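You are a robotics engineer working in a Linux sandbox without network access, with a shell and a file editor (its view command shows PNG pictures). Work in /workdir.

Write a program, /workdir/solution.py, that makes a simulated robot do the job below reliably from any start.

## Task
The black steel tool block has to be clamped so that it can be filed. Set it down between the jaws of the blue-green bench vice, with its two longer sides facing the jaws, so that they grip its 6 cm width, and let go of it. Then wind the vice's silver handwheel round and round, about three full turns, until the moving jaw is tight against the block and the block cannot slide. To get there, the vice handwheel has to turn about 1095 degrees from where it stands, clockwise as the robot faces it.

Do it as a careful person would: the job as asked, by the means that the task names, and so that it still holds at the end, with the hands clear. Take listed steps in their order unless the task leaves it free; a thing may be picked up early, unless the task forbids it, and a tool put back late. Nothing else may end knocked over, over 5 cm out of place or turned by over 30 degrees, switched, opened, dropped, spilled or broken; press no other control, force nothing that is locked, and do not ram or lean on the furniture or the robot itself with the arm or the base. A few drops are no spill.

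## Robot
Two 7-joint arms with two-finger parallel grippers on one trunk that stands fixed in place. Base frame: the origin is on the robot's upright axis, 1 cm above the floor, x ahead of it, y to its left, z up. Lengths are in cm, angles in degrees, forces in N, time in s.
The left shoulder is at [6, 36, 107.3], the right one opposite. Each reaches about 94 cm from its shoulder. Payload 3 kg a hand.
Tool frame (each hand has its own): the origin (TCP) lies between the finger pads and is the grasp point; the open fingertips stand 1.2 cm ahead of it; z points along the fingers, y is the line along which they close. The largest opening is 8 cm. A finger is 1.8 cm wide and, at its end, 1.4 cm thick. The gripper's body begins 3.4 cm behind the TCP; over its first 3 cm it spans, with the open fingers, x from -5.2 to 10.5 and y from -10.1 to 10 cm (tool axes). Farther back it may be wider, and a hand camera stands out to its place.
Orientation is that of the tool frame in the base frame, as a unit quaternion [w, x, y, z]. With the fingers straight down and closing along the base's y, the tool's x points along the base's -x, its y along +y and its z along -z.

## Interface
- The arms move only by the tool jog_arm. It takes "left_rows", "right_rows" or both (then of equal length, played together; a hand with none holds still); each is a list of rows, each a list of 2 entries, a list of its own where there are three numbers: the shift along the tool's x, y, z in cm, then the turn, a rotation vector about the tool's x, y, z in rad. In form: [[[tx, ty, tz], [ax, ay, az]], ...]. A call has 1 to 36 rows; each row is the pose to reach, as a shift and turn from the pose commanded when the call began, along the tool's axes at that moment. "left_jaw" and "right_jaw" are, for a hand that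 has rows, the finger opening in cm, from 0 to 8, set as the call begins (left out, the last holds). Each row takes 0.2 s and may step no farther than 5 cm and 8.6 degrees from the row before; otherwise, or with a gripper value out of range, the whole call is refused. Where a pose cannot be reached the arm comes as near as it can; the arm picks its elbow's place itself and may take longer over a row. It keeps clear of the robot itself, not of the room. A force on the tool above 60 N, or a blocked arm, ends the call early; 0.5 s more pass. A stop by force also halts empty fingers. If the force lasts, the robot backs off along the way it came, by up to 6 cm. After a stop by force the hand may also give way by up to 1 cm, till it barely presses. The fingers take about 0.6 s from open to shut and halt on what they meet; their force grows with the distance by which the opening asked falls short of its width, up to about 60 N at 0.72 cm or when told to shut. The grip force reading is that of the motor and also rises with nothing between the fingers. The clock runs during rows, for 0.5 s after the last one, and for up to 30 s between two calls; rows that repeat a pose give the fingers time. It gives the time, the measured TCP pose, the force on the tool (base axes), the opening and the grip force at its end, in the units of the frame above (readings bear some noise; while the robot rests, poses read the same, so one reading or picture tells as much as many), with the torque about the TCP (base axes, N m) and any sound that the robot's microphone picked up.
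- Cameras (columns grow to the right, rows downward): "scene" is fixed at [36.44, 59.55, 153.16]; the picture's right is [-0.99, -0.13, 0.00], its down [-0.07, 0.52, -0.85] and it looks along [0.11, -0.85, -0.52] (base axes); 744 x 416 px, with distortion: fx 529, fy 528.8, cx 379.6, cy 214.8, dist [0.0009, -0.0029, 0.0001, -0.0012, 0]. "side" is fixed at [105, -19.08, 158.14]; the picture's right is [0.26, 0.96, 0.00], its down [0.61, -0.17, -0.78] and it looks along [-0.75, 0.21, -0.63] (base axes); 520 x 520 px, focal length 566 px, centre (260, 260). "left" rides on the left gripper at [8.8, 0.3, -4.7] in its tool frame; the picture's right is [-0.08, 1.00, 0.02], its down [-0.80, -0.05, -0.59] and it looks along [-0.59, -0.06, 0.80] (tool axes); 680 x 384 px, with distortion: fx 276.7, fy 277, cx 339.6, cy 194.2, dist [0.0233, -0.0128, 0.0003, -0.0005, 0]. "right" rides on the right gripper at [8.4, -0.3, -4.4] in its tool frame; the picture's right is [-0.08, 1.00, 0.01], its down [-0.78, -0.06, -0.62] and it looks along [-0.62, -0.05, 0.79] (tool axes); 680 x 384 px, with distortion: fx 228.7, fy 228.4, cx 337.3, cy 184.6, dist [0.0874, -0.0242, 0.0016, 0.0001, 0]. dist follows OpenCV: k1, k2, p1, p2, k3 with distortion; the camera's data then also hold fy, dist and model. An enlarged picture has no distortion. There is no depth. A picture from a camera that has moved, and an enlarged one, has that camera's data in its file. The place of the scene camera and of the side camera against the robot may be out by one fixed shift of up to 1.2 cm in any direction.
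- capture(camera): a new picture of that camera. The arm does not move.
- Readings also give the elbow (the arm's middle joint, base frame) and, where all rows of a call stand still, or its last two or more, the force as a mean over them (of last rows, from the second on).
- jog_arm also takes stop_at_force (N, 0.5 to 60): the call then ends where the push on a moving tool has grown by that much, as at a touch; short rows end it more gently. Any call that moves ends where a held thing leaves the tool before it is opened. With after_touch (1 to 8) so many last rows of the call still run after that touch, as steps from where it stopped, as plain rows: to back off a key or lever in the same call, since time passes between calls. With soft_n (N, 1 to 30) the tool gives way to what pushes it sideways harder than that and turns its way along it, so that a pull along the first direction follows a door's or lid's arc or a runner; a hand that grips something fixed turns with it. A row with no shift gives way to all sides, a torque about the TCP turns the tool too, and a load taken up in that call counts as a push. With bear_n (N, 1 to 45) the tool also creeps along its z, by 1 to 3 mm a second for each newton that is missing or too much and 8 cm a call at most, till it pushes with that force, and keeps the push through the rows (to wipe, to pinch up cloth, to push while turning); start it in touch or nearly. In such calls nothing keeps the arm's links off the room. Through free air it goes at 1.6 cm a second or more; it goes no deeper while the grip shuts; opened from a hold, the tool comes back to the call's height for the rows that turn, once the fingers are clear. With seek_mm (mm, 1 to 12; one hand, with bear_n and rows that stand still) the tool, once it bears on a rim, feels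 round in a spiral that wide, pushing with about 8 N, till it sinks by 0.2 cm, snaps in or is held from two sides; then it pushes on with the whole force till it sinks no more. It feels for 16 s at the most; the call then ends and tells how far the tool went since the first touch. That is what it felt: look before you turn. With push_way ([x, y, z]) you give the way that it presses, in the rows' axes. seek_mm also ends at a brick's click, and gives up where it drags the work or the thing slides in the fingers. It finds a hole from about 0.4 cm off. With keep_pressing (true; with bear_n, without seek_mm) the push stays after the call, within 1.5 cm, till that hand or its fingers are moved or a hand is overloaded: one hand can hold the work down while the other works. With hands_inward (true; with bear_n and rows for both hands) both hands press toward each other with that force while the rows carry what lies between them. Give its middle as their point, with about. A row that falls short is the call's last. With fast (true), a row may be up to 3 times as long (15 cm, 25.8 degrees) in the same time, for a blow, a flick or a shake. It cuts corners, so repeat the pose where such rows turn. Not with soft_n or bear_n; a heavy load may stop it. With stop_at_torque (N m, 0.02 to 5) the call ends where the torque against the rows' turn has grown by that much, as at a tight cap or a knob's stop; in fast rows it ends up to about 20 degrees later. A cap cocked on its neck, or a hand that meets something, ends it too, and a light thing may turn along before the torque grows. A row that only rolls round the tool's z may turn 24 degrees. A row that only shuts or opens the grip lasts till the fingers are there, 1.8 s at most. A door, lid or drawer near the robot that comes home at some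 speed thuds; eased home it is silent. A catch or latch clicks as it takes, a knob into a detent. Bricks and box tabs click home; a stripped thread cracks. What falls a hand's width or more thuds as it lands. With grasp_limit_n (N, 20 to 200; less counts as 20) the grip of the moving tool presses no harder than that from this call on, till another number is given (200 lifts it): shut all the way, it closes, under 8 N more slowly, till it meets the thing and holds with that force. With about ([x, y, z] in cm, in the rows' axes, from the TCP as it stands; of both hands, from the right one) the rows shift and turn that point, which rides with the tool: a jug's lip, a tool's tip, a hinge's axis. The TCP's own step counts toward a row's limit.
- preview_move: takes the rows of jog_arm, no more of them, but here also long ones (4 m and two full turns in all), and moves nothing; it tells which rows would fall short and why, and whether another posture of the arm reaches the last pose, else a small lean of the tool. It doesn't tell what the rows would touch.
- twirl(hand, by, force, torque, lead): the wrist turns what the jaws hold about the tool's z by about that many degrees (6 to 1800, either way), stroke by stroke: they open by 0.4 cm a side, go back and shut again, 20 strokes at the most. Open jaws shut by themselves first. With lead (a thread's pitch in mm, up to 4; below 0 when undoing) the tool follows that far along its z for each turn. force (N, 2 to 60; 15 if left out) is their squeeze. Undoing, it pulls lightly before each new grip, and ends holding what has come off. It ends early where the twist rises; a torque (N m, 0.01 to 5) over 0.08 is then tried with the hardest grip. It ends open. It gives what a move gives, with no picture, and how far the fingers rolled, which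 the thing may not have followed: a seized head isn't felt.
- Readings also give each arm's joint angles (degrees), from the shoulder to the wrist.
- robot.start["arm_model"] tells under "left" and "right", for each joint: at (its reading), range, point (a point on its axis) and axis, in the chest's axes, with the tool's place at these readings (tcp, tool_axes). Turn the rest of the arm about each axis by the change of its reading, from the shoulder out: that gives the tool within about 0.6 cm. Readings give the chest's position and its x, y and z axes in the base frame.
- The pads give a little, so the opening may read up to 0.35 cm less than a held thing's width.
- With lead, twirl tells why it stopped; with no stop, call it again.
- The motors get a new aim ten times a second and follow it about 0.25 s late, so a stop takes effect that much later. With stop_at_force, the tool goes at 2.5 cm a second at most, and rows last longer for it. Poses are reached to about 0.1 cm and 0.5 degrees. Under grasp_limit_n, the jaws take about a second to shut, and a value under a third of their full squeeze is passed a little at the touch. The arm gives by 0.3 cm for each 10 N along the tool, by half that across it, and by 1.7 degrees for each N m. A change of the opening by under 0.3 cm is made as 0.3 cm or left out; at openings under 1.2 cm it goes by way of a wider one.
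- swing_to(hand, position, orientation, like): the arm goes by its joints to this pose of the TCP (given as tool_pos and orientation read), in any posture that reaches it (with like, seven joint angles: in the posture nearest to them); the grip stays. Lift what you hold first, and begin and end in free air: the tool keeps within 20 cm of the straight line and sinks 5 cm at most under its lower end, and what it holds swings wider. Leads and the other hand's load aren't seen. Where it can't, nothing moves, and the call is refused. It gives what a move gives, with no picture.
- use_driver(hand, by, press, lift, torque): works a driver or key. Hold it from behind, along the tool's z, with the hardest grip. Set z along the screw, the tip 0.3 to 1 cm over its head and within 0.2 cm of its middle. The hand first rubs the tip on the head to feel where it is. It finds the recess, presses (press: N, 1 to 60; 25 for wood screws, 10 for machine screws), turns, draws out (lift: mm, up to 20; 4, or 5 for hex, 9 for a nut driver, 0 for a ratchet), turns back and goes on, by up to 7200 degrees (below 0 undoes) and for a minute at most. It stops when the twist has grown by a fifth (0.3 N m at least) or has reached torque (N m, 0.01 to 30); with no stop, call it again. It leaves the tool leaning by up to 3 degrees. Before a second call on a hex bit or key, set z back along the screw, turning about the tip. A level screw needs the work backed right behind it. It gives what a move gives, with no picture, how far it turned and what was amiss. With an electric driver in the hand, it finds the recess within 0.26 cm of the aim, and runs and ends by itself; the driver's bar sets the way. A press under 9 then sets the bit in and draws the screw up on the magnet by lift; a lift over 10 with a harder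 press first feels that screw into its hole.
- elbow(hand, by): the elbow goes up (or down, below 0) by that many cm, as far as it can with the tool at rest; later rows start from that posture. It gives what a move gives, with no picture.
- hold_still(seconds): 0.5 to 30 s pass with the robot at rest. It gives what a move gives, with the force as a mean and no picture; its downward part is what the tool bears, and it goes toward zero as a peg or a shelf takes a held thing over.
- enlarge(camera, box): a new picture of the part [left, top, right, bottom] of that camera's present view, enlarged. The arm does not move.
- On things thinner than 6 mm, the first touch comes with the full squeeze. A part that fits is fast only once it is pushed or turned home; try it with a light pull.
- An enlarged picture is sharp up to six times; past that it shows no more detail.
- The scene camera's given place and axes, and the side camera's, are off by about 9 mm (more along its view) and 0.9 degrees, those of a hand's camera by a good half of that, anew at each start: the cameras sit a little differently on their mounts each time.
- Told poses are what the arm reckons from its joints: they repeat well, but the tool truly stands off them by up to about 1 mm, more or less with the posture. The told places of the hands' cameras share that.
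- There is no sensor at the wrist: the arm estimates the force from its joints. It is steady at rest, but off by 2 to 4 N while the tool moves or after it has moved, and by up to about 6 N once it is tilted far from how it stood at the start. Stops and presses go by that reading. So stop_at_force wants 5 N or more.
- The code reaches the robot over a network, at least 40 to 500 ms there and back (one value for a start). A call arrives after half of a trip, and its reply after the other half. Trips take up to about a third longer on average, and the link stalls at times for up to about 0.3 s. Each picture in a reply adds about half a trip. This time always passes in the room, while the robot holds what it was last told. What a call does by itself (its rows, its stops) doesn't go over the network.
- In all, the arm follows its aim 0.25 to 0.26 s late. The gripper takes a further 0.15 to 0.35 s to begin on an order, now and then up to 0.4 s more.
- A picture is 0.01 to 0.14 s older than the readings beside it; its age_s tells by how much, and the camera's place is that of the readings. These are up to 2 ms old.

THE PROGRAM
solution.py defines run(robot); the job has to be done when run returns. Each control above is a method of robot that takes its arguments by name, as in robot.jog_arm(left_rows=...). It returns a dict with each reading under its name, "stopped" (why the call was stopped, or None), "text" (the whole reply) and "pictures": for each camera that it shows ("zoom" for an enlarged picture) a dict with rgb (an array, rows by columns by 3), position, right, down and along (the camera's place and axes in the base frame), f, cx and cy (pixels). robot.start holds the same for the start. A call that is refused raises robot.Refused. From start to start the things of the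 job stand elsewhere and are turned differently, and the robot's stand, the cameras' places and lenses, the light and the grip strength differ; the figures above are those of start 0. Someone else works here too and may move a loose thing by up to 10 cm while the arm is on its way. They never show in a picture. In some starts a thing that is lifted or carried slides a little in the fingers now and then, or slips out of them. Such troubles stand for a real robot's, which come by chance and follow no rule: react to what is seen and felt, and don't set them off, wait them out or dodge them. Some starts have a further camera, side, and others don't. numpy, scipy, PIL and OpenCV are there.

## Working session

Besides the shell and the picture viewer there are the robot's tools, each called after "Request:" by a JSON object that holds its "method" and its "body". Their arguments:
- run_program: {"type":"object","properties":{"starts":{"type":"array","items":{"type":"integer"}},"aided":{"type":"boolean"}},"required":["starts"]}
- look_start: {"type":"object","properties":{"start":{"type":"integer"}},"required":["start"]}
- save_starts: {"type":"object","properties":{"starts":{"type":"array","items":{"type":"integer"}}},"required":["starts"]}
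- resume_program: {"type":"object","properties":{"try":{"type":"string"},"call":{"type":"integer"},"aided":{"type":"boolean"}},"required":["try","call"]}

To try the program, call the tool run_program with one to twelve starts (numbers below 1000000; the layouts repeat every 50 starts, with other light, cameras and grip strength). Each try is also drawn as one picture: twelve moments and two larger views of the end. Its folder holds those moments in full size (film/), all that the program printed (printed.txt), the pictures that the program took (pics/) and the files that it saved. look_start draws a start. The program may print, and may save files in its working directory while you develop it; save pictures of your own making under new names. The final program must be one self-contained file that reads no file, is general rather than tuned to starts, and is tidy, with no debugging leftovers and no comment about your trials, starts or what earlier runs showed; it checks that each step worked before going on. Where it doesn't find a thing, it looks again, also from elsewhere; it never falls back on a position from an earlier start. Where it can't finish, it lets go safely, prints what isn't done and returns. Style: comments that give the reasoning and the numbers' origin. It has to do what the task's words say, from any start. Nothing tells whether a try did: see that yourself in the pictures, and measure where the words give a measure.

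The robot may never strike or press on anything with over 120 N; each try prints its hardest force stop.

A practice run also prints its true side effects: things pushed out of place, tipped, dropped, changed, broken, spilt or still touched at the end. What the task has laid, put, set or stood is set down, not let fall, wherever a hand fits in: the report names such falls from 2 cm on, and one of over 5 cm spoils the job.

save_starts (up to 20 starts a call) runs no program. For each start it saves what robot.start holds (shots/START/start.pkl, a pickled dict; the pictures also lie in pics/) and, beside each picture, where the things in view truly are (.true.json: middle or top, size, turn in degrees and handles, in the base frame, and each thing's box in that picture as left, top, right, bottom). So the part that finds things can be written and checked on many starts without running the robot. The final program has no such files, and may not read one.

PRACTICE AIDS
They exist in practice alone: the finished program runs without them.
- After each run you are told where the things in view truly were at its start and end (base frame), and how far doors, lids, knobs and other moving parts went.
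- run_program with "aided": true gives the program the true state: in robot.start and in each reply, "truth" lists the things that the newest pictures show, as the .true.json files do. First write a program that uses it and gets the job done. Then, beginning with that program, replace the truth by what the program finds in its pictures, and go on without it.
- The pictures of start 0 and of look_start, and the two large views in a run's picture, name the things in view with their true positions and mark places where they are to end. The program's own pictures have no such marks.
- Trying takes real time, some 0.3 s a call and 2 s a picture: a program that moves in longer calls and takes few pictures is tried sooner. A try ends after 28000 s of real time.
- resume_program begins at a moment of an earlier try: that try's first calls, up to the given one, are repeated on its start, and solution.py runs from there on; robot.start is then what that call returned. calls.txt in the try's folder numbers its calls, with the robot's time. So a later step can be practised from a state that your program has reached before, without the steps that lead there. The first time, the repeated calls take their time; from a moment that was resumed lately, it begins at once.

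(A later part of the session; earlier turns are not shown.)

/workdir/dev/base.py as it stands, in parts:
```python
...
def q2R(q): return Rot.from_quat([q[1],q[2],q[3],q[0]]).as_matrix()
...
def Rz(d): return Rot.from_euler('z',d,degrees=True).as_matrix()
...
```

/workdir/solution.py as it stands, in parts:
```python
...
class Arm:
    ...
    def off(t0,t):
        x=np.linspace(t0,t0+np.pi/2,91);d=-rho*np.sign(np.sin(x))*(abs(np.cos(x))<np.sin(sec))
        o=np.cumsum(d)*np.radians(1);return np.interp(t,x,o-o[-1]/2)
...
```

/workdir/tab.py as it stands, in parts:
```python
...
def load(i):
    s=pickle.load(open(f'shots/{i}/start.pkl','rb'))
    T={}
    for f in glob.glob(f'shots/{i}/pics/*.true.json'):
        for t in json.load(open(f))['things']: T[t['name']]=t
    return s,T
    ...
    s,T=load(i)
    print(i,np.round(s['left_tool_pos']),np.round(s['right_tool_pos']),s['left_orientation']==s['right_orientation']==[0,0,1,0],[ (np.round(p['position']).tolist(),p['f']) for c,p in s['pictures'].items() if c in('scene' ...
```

```bash
cd /workdir/runs/005_start0; grep -v -E '^(left_|chest|right_[a-fh-z])' printed.txt | sed -e 's/ q \[.*//' -e "s/'size.*'yaw'/yaw/" -e "s/ M \[[^]]*\]//" | cut -c1-170 | head -58
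```

```text
 t 5.4 pos [67.06, 6.45, 103.22] err [-0.04 -0.05  0.12] 0.1 F [-1.3, 0.2, -1.5] w 8.0 0.1
 t 7.8 pos [67.07, 6.53, 92.39] err [-0.03  0.03 -0.  ] 0.1 F [-1.5, 2.1, 0.4] w 6.5 0.1
 t 10.1 pos [67.06, 6.51, 92.38] err [-0.04  0.01 -0.01] 0.1 F [-1.8, 1.9, 1.2] w 0.0 29.7
    {'name': 'tool block', 'centre': [67.8, 14.2, 90.2], yaw: -36.0, 'tilt': 0, 'foot_top_z': [87.1, 93.3]}
 t 11.7 pos [67.09, 6.54, 94.36] err [-0.01  0.04 -0.03] 0.1 F [-1.8, 2.4, -0.3] w 0.0 29.7
    {'name': 'tool block', 'centre': [67.8, 14.2, 90.2], yaw: -36.0, 'tilt': 0, 'foot_top_z': [87.1, 93.3]}
 t 14.2 pos [67.04, 6.47, 103.39] err [-0.06 -0.03 -0.  ] 0.1 F [-0.6, 3.4, -1.2] w 0.0 30.1
    {'name': 'tool block', 'centre': [67.8, 14.2, 90.2], yaw: -36.0, 'tilt': 0, 'foot_top_z': [87.1, 93.3]}
 t 17.3 pos [64.0, -14.5, 103.39] err [ 0.  0. -0.] 0.2 F [0.3, 1.8, -1.8] w 0.0 30.3
    {'name': 'tool block', 'centre': [67.8, 14.2, 90.2], yaw: -36.0, 'tilt': 0, 'foot_top_z': [87.1, 93.3]}
 t 19.4 pos [63.96, -14.48, 99.18] err [-0.04  0.02 -0.01] 0.1 F [0.6, 1.7, 0.6] w 0.0 29.9
    {'name': 'tool block', 'centre': [67.8, 14.2, 90.2], yaw: -36.0, 'tilt': 0, 'foot_top_z': [87.1, 93.3]}
t: 23.3
right_gripper_width: 0.0
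right_gripper_force: 30.2
right joints allow a turn about the tool's z of: [40.0, -320.0]
 t 23.3 pos [64.03, -14.46, 95.19] err [ 0.03  0.04 -0.  ] 0.1 F [-0.6, 3.0, -0.3] w 0.0 30.2
    {'name': 'tool block', 'centre': [67.8, 14.2, 90.2], yaw: -36.0, 'tilt': 0, 'foot_top_z': [87.1, 93.3]}
 t 29.4 pos [64.0, -14.46, 95.35] err [0.   0.04 0.16] 0.8 F [-1.3, 1.1, 1.5] w 5.28 0.0
    {'name': 'tool block', 'centre': [67.8, 14.2, 90.2], yaw: -36.0, 'tilt': 0, 'foot_top_z': [87.1, 93.3]}
 t 31.2 pos [63.97, -14.52, 107.22] err [-0.03 -0.02  0.03] 0.1 F [0.1, 0.4, -1.7] w 5.97 0.1
    {'name': 'tool block', 'centre': [67.8, 14.2, 90.2], yaw: -36.0, 'tilt': 0, 'foot_top_z': [87.1, 93.3]}
park t 36.2 pos [24.87, -49.98, 129.99] err [-0.13  0.02 -0.01] 0.3 F [-1.8, 2.9, -2.2] w 5.97 0.0
 t 40.1 pos [40.28, -12.83, 104.99] err [-0.14 -0.05  0.04] 0.2 F [-1.5, 1.0, 2.3] w 4.99 0.1
open t 42.1 pos [44.95, -13.13, 98.75] err [-0.05 -0.03 -0.05] 0.2 F [-1.2, -0.9, 1.1] w 3.2 0.0
    now -0.0 peg-tcp [ 0.05  0.03 -0.35]
0 t 47.1 pos [44.75, -16.88, 94.67] err [ 0.01 -0.05  0.41] 0.1 F [2.0, -0.3, 12.2] w 2.06 18.6
    now 87.6 peg-tcp [-0.05 -0.02  0.13]
open t 48.8 pos [44.7, -16.8, 95.0] err [-0.04  0.03 -0.04] 0.2 F [0.8, -1.4, 3.7] w 3.17 0.0
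    now 87.7 peg-tcp [ 0.01 -0.1  -0.2 ]
1 t 53.5 pos [44.85, -13.39, 90.2] err [-0.15 -0.29 -0.31] 0.5 F [0.0, -11.5, 2.9] w 2.06 18.6
    now 176.3 peg-tcp [0.15 0.   0.8 ]
open t 56.3 pos [44.85, -13.38, 90.2] err [-0.15 -0.28 -0.31] 0.6 F [0.6, -2.0, 4.0] w 3.17 0.0
    now 176.3 peg-tcp [ 0.15 -0.01  0.8 ]
2 t 61.2 pos [45.11, -9.43, 94.87] err [-0.15 -0.06 -0.19] 0.3 F [-0.1, -3.7, -4.4] w 2.06 18.5
    now 272.2 peg-tcp [ 0.09  0.04 -0.07]
open t 62.8 pos [45.21, -9.42, 94.29] err [-0.05 -0.05  0.01] 0.2 F [1.0, 2.1, 1.6] w 3.17 0.1
    now 271.5 peg-tcp [-0.01  0.02  0.51]
3 t 67.7 pos [45.07, -12.89, 98.98] err [0.07 0.21 0.18] 0.5 F [0.6, 9.0, 4.2] w 2.06 17.5
    now 355.6 peg-tcp [-0.07 -0.01 -0.58]
4 t 75.0 pos [44.76, -16.88, 94.56] err [ 0.02 -0.05  0.3 ] 0.3 F [3.1, 0.4, 11.8] w 2.06 20.3
5 t 80.8 pos [44.87, -13.39, 90.36] err [-0.13 -0.29 -0.14] 0.2 F [1.0, -11.3, 3.4] w 2.06 19.5
6 t 87.5 pos [45.15, -9.43, 94.86] err [-0.11 -0.06 -0.21] 0.4 F [-1.5, -1.2, -2.6] w 2.06 17.6
7 t 93.2 pos [45.06, -12.82, 98.96] err [0.06 0.28 0.15] 0.6 F [-0.2, 9.8, 3.3] w 2.06 19.7
8 t 99.7 pos [44.77, -16.86, 94.66] err [ 0.03 -0.03  0.41] 0.3 F [3.0, -1.7, 11.3] w 2.06 20.1
9 t 105.5 pos [44.79, -13.39, 90.22] err [-0.21 -0.29 -0.28] 0.6 F [0.9, -13.2, 0.4] w 2.06 18.7
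10 t 112.0 pos [45.14, -9.42, 94.84] err [-0.12 -0.05 -0.22] 0.4 F [-0.8, -4.6, -5.0] w 2.06 17.3
11 t 117.4 pos [45.12, -11.53, 98.57] err [ 0.03  0.29 -0.01] 0.5 F [-1.1, 6.9, -0.9] w 2.06 17.5
    now 1054.0 peg-tcp [-0.02  0.03 -0.57]
1070 t 122.4 pos [45.08, -12.24, 98.31] err [ 0.03  0.21 -0.03] 0.3 F [0.1, 4.9, 3.3] w 2.05 16.9
    now 1065.6 peg-tcp [-0.08  0.03 -0.01]
1078 t 124.1 pos [45.08, -12.64, 98.45] err [0.07 0.33 0.05] 0.5 F [-1.0, 8.8, 4.1] w 2.05 16.8
    now 1072.0 peg-tcp [-0.08  0.03 -0.05]
1086 t 125.8 pos [45.02, -13.29, 98.43] err [0.05 0.2  0.05] 0.3 F [1.8, 6.1, 5.0] w 2.06 17.9
    now 1081.9 peg-tcp [-0.02 -0.01 -0.03]
1094 t 127.5 pos [45.0, -13.83, 98.42] err [0.06 0.17 0.13] 0.3 F [2.2, 5.3, 6.5] w 2.03 16.8
    now 1090.7 peg-tcp [-0.1   0.02 -0.12]
1102 t 129.2 pos [44.97, -14.22, 98.23] err [0.07 0.28 0.1 ] 0.5 F [1.0, 9.3, 6.9] w 2.05 18.4
```

```bash
cd /workdir; cat > dev/fit0.py <<'E'
import numpy as np, cv2, itertools
from scipy.spatial import ConvexHull
from scipy.spatial.transform import Rotation as Rot
from base import Rz,Rx,q2R
def bevel_box(lo,hi,c):
    lo,hi=np.array(lo,float),np.array(hi,float);m,h=(lo+hi)/2,(hi-lo)/2
    S=np.array(list(itertools.product((-1,1),repeat=3)))
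    if not c: return m+S*h
    return np.vstack([m+S*(h-c*(1-e)) for e in np.eye(3)])
def prism(a,b,r,n):
    a,b=np.array(a,float),np.array(b,float);t=np.arange(n)*2*np.pi/n
    ring=np.c_[np.cos(t),np.sin(t),0*t] if abs(b[2]-a[2])>abs(b[0]-a[0]) else np.c_[0*t,np.sin(t),np.cos(t)]
    return np.vstack([a+r*ring,b+r*ring])
class Shape:
    def __init__(s,solids):
        s.faces=[];s.edges=[];s.owner=[];n=0
        for k,P in enumerate(solids):
            H=ConvexHull(P);eq=H.equations
            first=np.argmax(np.abs(eq[:,None]-eq).max(-1)<1e-6,1);ids={}
            for f in np.unique(first):
                t=H.simplices[f]
                if np.cross(P[t[1]]-P[t[0]],P[t[2]]-P[t[0]])@eq[f,:3]<0:t=t[::-1]
                ids[f]=len(s.faces);s.faces.append(t+n);s.owner.append(k)
            for f,t in enumerate(H.simplices):
                for c,g in enumerate(H.neighbors[f]):
                    if first[f]<first[g]: s.edges.append([*(np.delete(t,c)+n),ids[first[f]],ids[first[g]]])
            n+=len(P)
        s.faces,s.edges,s.owner=map(np.array,(s.faces,s.edges,s.owner))
        s.starts=np.searchsorted(s.owner,np.arange(len(solids)))
    def planes(s,X):
        a,b,c=X[s.faces].transpose(1,0,2);n=np.cross(b-a,c-a);n/=np.linalg.norm(n,axis=1)[:,None]
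        return n,np.sum(n*a,1)
    def cast(s,X,eye,P):
        n,d=s.planes(X);den=(P-eye)@n.T;t=(d-n@eye)/np.where(den==0,1e-12,den)
        t0=np.maximum.reduceat(np.where(den<0,t,0),s.starts,1);t1=np.minimum.reduceat(np.where(den>=0,t,9),s.starts,1)
        t0=np.where(t0<t1-1e-4,t0,9);return t0.min(1),np.where(t0.min(1)<9,t0.argmin(1),-1)
    def samples(s,X,eye,gap,creases):
        n,d=s.planes(X);front=n@eye>d;k=front[s.edges[:,2]].astype(int)+front[s.edges[:,3]]
        sharp=np.sum(n[s.edges[:,2]]*n[s.edges[:,3]],1)<.75
        E=s.edges[(k==1)|((k==2)&sharp&creases)]
        m=np.ceil(np.linalg.norm(X[E[:,0]]-X[E[:,1]],axis=1)/gap).astype(int)
        t=np.concatenate([(np.arange(c)+.5)/c for c in m])[:,None];E=np.repeat(E,m,0)
        ok=s.cast(X,eye,X[E[:,0]]*(1-t)+X[E[:,1]]*t)[0]>.998
        return E[ok,0],E[ok,1],t[ok]
class View:
    def __init__(s,name,pic,pose=None,w=8):
        s.name=name;s.rgb=pic['rgb'];s.p=np.array(pic['position']);s.R=np.array([pic['right'],pic['down'],pic['along']]).T
        s.f=np.array([pic['f'],pic.get('fy',pic['f'])]);s.c=np.array([pic['cx'],pic['cy']]);s.k=np.array(pic.get('dist',np.zeros(5)))
        s.img=cv2.GaussianBlur(s.rgb.astype(np.float32),(0,0),.7)
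        s.free=np.zeros(s.rgb.shape[:2],np.uint8);s.free[4:-4,4:-4]=1
        if pose is not None:
            for sg in(1,-1):
                F=np.vstack([bevel_box((-1.5,w/2-.6,-1.2),(1.5,w/2+2,1.8),0),bevel_box((-1.7,w/2-.3,-5),(1.7,w/2+3.4,-3),0)])*[1,sg,1]
                cv2.fillConvexPoly(s.free,cv2.convexHull(s.proj(pose[0]+F@pose[1].T,np.zeros(6)).astype(np.int32)),0)
    def eye(s,e): return s.p+s.R@e[:3]
    def proj(s,X,e):
        c=(X-s.eye(e))@(s.R@Rot.from_rotvec(e[3:]).as_matrix());z=np.maximum(c[:,2],1e-3)
        x,y=c[:,0]/z,c[:,1]/z;r=np.minimum(x*x+y*y,3);k1,k2,p1,p2,k3=s.k;g=1+r*(k1+r*(k2+r*k3))
        return np.c_[x*g+2*p1*x*y+p2*(r+2*x*x),y*g+p1*(r+2*y*y)+2*p2*x*y]*s.f+s.c
def pick(img,uv):
    uv=uv.astype(np.float32);return cv2.remap(img,uv[...,0],uv[...,1],cv2.INTER_LINEAR)
def match(v,shape,X,e,reach,creases):
    i,j,t=shape.samples(X,v.eye(e),.4,creases);P=X[i]*(1-t)+X[j]*t
    uv=v.proj(P,e);d=v.proj(P+.01*(X[j]-X[i]),e)-uv;d/=np.linalg.norm(d,axis=1)[:,None]+1e-12;n=d[:,::-1]*[1,-1]
    ok=pick(v.free,uv[:,None])[:,0]>0
    o=np.arange(-reach-1,reach+1.01,.5);L=uv[:,None]+o[:,None]*n[:,None]
    prof=sum(np.sqrt(pick(v.img,L+k*d[:,None])+10) for k in(-1,0,1))/3
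    g=np.linalg.norm(prof[:,2:]-prof[:,:-2],axis=2);o=o[2:-2];c=g[:,1:-1]
    sc=np.where((c>=g[:,2:])&(c>g[:,:-2]),c,0)*np.exp(-(o/reach)**2*1.5);b=sc.argmax(1);r=np.arange(len(b))
    a0,a1,a2=g[r,b],g[r,b+1],g[r,b+2];off=o[b]+.25*(a0-a2)/np.minimum(a0-2*a1+a2,-1e-6)
    ok&=sc[r,b]>.12
    return i[ok],j[ok],t[ok],(uv+off[:,None]*n)[ok],n[ok],np.minimum(a1/.6,1)[ok]
def fit(views,shape,place,x,sig,errs,reaches,esig=(.4,)*3+(.008,)*3,x0=None):
    names=sorted({v.name for v in views});n=len(x);x0=x if x0 is None else x0
    z=np.concatenate([x]+[errs[k] for k in names]);z0=np.r_[x0,np.zeros(6*len(names))];S=np.r_[sig,np.tile(esig,len(names))]
    E=lambda z,v:z[n+6*names.index(v.name):][:6]
    for reach in reaches:
        M=[match(v,shape,place(z[:n]),E(z,v),reach,reach<=3) for v in views];w0=np.concatenate([m[5] for m in M])
        def res(z):
            X=place(z[:n]);return np.concatenate([np.sum((v.proj(X[i]*(1-t)+X[j]*t,E(z,v))-uv)*nn,1) for v,(i,j,t,uv,nn,w) in zip(views,M)])
        r=res(z);J=np.array([(res(z+d*1e-3)-r)/1e-3 for d in np.diag(S)]).T;d=np.zeros(len(z))
        for it in range(6):
            w=w0/(1+((r+J@d)/(reach*.3))**2)/2
            d=-np.linalg.solve(J.T*w@J+np.eye(len(z)),J.T@(w*r)+(z-z0)/S)
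        z=z+d*S
    for k in names: errs[k]=z[n+6*names.index(k):][:6]
    return z[:n],np.median(abs(res(z))),np.sqrt(np.diag(np.linalg.inv(J.T*w@J+np.eye(len(z)))))*S
def draw(v,shape,X,e,z=2):
    im=cv2.resize((255*(v.rgb[...,::-1]/255.)**.7).astype(np.uint8),None,fx=z,fy=z,interpolation=cv2.INTER_CUBIC)
    i,j,t=shape.samples(X,v.eye(e),.4,True)
    for u in v.proj(X[i]*(1-t)+X[j]*t,e):
        if abs(u).max()<2000: cv2.circle(im,tuple(((u+.5)*z).astype(int)),1,(0,255,255),-1)
    return im
E
cat > dev/t_dims.py <<'E'
import sys;sys.path.insert(0,'dev');sys.path.insert(0,'.')
from fit0 import *;import pickle
D=dict(b0=-12.7,b1=12.3,bw=5.6,bh=5.2,bc=.7,bed0=-9.6,bedw=4.4,bedh=5.6,pw=5.4,pt=.5,pz0=5.6,pz1=8.8,f1=12.2,fw=5.5,fz0=5.2,fz1=8.9,fc=.6,m0=-7.7,mw=5.5,mz0=5.6,mz1=8.9,mc=.6,
 r0=-12.6,r1=-10,rw=2.7,rz=9.6,rc=.5,w0=-15.1,w1=-13.8,wr=4.9,g0=-20.2,gr=1.05,hr=1.6,sr=.8,bu=9.3,bv=4,br=.6,bz=9.1,
 kh=3.6,kc=.4,kr=1.9,px=2.55,py=2.2,pr=.42,pz=3.7)
N=list(D)
def vice(d):
    class o:pass
    o.__dict__ if 0 else [setattr(o,k,v) for k,v in d.items()]
    return [bevel_box((o.b0,-o.bw,0),(o.b1,o.bw,o.bh),o.bc),bevel_box((o.bed0,-o.bedw,o.bh),(4.2,o.bedw,o.bedh),0),
    bevel_box((3.9,-o.pw,o.pz0),(3.9+o.pt,o.pw,o.pz1),0),bevel_box((-3.9-o.pt,-o.pw,o.pz0),(-3.9,o.pw,o.pz1),0),
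    bevel_box((3.9+o.pt,-o.fw,o.fz0),(o.f1,o.fw,o.fz1),o.fc),bevel_box((o.m0,-o.mw,o.mz0),(-3.9-o.pt,o.mw,o.mz1),o.mc),
    bevel_box((o.r0,-o.rw,o.bh),(o.r1,o.rw,o.rz),o.rc),prism((o.w0,0,7.3),(o.w1,0,7.3),o.wr,32),prism((o.g0,0,10.9),(o.w0,0,10.9),o.gr,16),
    prism((o.w1,0,7.3),(o.r0,0,7.3),o.hr,16),prism((o.r1,0,7.3),(o.m0,0,7.3),o.sr,12),prism((o.bu,o.bv,o.fz1),(o.bu,o.bv,o.bz),o.br,12),prism((o.bu,-o.bv,o.fz1),(o.bu,-o.bv,o.bz),o.br,12)],\
    [bevel_box((-3.5,-3,0),(3.5,3,o.kh),o.kc),prism((0,0,o.kh),(0,0,6),o.kr,10),prism((o.px,o.py,o.pz-.1),(o.px,o.py,o.pz),o.pr,12),prism((-o.px,-o.py,o.pz-.1),(-o.px,-o.py,o.pz),o.pr,12)]
def place(x):
    a,b=vice(dict(zip(N,x[8:])));s=x[4]
    return np.vstack([np.vstack(a)*s@Rz(x[3]).T+x[:3],np.vstack(b)*s@Rz(x[7]).T+[x[5],x[6],x[2]]])
a,b=vice(D);shape=Shape(a+b)
views=[View('right',r['pictures']['right'],r['pose']) for r in pickle.load(open('runs/004_start0/views.pkl','rb'))]
from tab import load
s0=load(0)[0];v0=View('left',s0['pictures']['left'],(np.array(s0['left_tool_pos']),q2R(s0['left_orientation'])))
for r in pickle.load(open('runs/003_start0/views.pkl','rb')):
    if 'left' in r['pictures']: v=View('left',r['pictures']['left']);v.free=v0.free;views.append(v)
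x0=np.r_[64,-14.5,87.1,-4,1.038,67.1,6.5,-36,list(D.values())]
errs={k:np.zeros(6) for k in('left','right')}
sig=np.r_[.03,.03,.02,.3,.001,.03,.03,.3,np.full(len(N),.01)]
x,r,sd=fit(views,shape,place,x0,sig,errs,[14,12,10,8,6]);print(r,errs)
sig[8:]=.2
x,r,sd=fit(views,shape,place,x,sig,errs,[6,5,4,4,3,3,3,2,2,2],x0=x0);print(r,errs,x[:8].round(2))
print({k:float(round(v,2)) for k,v in zip(N,x[8:])})
im=[draw(views[k],shape,place(x),errs['right']) for k in(1,3,6,10)]
cv2.imwrite('/tmp/a.png',np.vstack([np.hstack([im[0][:,500:1360],im[1][:,500:1250]]),np.hstack([im[2][100:600,150:1150],im[3][100:600,450:1060]])]))
E
time python3 dev/t_dims.py; python3 -c "
import pickle
for r in pickle.load(open('runs/005_start0/views.pkl','rb'))[:3]: print([t['centre'] for t in r['truth'] if t['name']=='tool block'], [k for k in r])"
```

```text
1.1337767557659317 {'left': array([ 0.47161287,  0.49986131, -0.59936418,  0.00350813,  0.00105016,
       -0.00733561]), 'right': array([-2.68852876e-01,  1.06371212e-01,  1.10954881e-01, -1.85476864e-04,
       -1.99411134e-03, -5.67641141e-03])}
0.3334989378098539 {'left': array([ 0.40091915,  0.38379663, -0.54532724,  0.00113981,  0.00165864,
       -0.00618266]), 'right': array([-3.17907257e-01, -4.77865423e-03,  2.36671109e-01, -2.52027833e-03,
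       -2.88367807e-04, -4.44968236e-03])} [ 64.01 -14.55  87.07  -4.14   1.04  67.1    6.42 -36.23]
{'b0': -12.68, 'b1': 12.31, 'bw': 6.51, 'bh': 5.04, 'bc': 0.62, 'bed0': -9.56, 'bedw': 4.84, 'bedh': 5.64, 'pw': 5.9, 'pt': 0.55, 'pz0': 5.72, 'pz1': 8.65, 'f1': 12.3, 'fw': 6.02, 'fz0': 5.02, 'fz1': 8.83, 'fc': 0.61, 'm0': -7.68, 'mw': 5.99, 'mz0': 5.8, 'mz1': 8.78, 'mc': 0.49, 'r0': -12.68, 'r1': -10.15, 'rw': 2.99, 'rz': 9.48, 'rc': 0.49, 'w0': -15.56, 'w1': -14.31, 'wr': 4.98, 'g0': -20.08, 'gr': 0.96, 'hr': 1.19, 'sr': 0.74, 'bu': 9.29, 'bv': 3.99, 'br': 0.58, 'bz': 8.95, 'kh': 3.49, 'kc': 0.43, 'kr': 1.65, 'px': 2.51, 'py': 2.0, 'pr': 0.41, 'pz': 3.65}
[[67.1, 6.5, 90.2]] ['stopped', 'text', 'taken', 'truth', 'pictures', 'pose']
[[67.8, 14.2, 90.2]] ['stopped', 'text', 'taken', 'truth', 'pictures', 'pose']
[[67.8, 14.2, 90.2]] ['stopped', 'text', 'taken', 'truth', 'pictures', 'pose']
real	0m4.716s
user	0m8.341s
sys	0m0.295s
```

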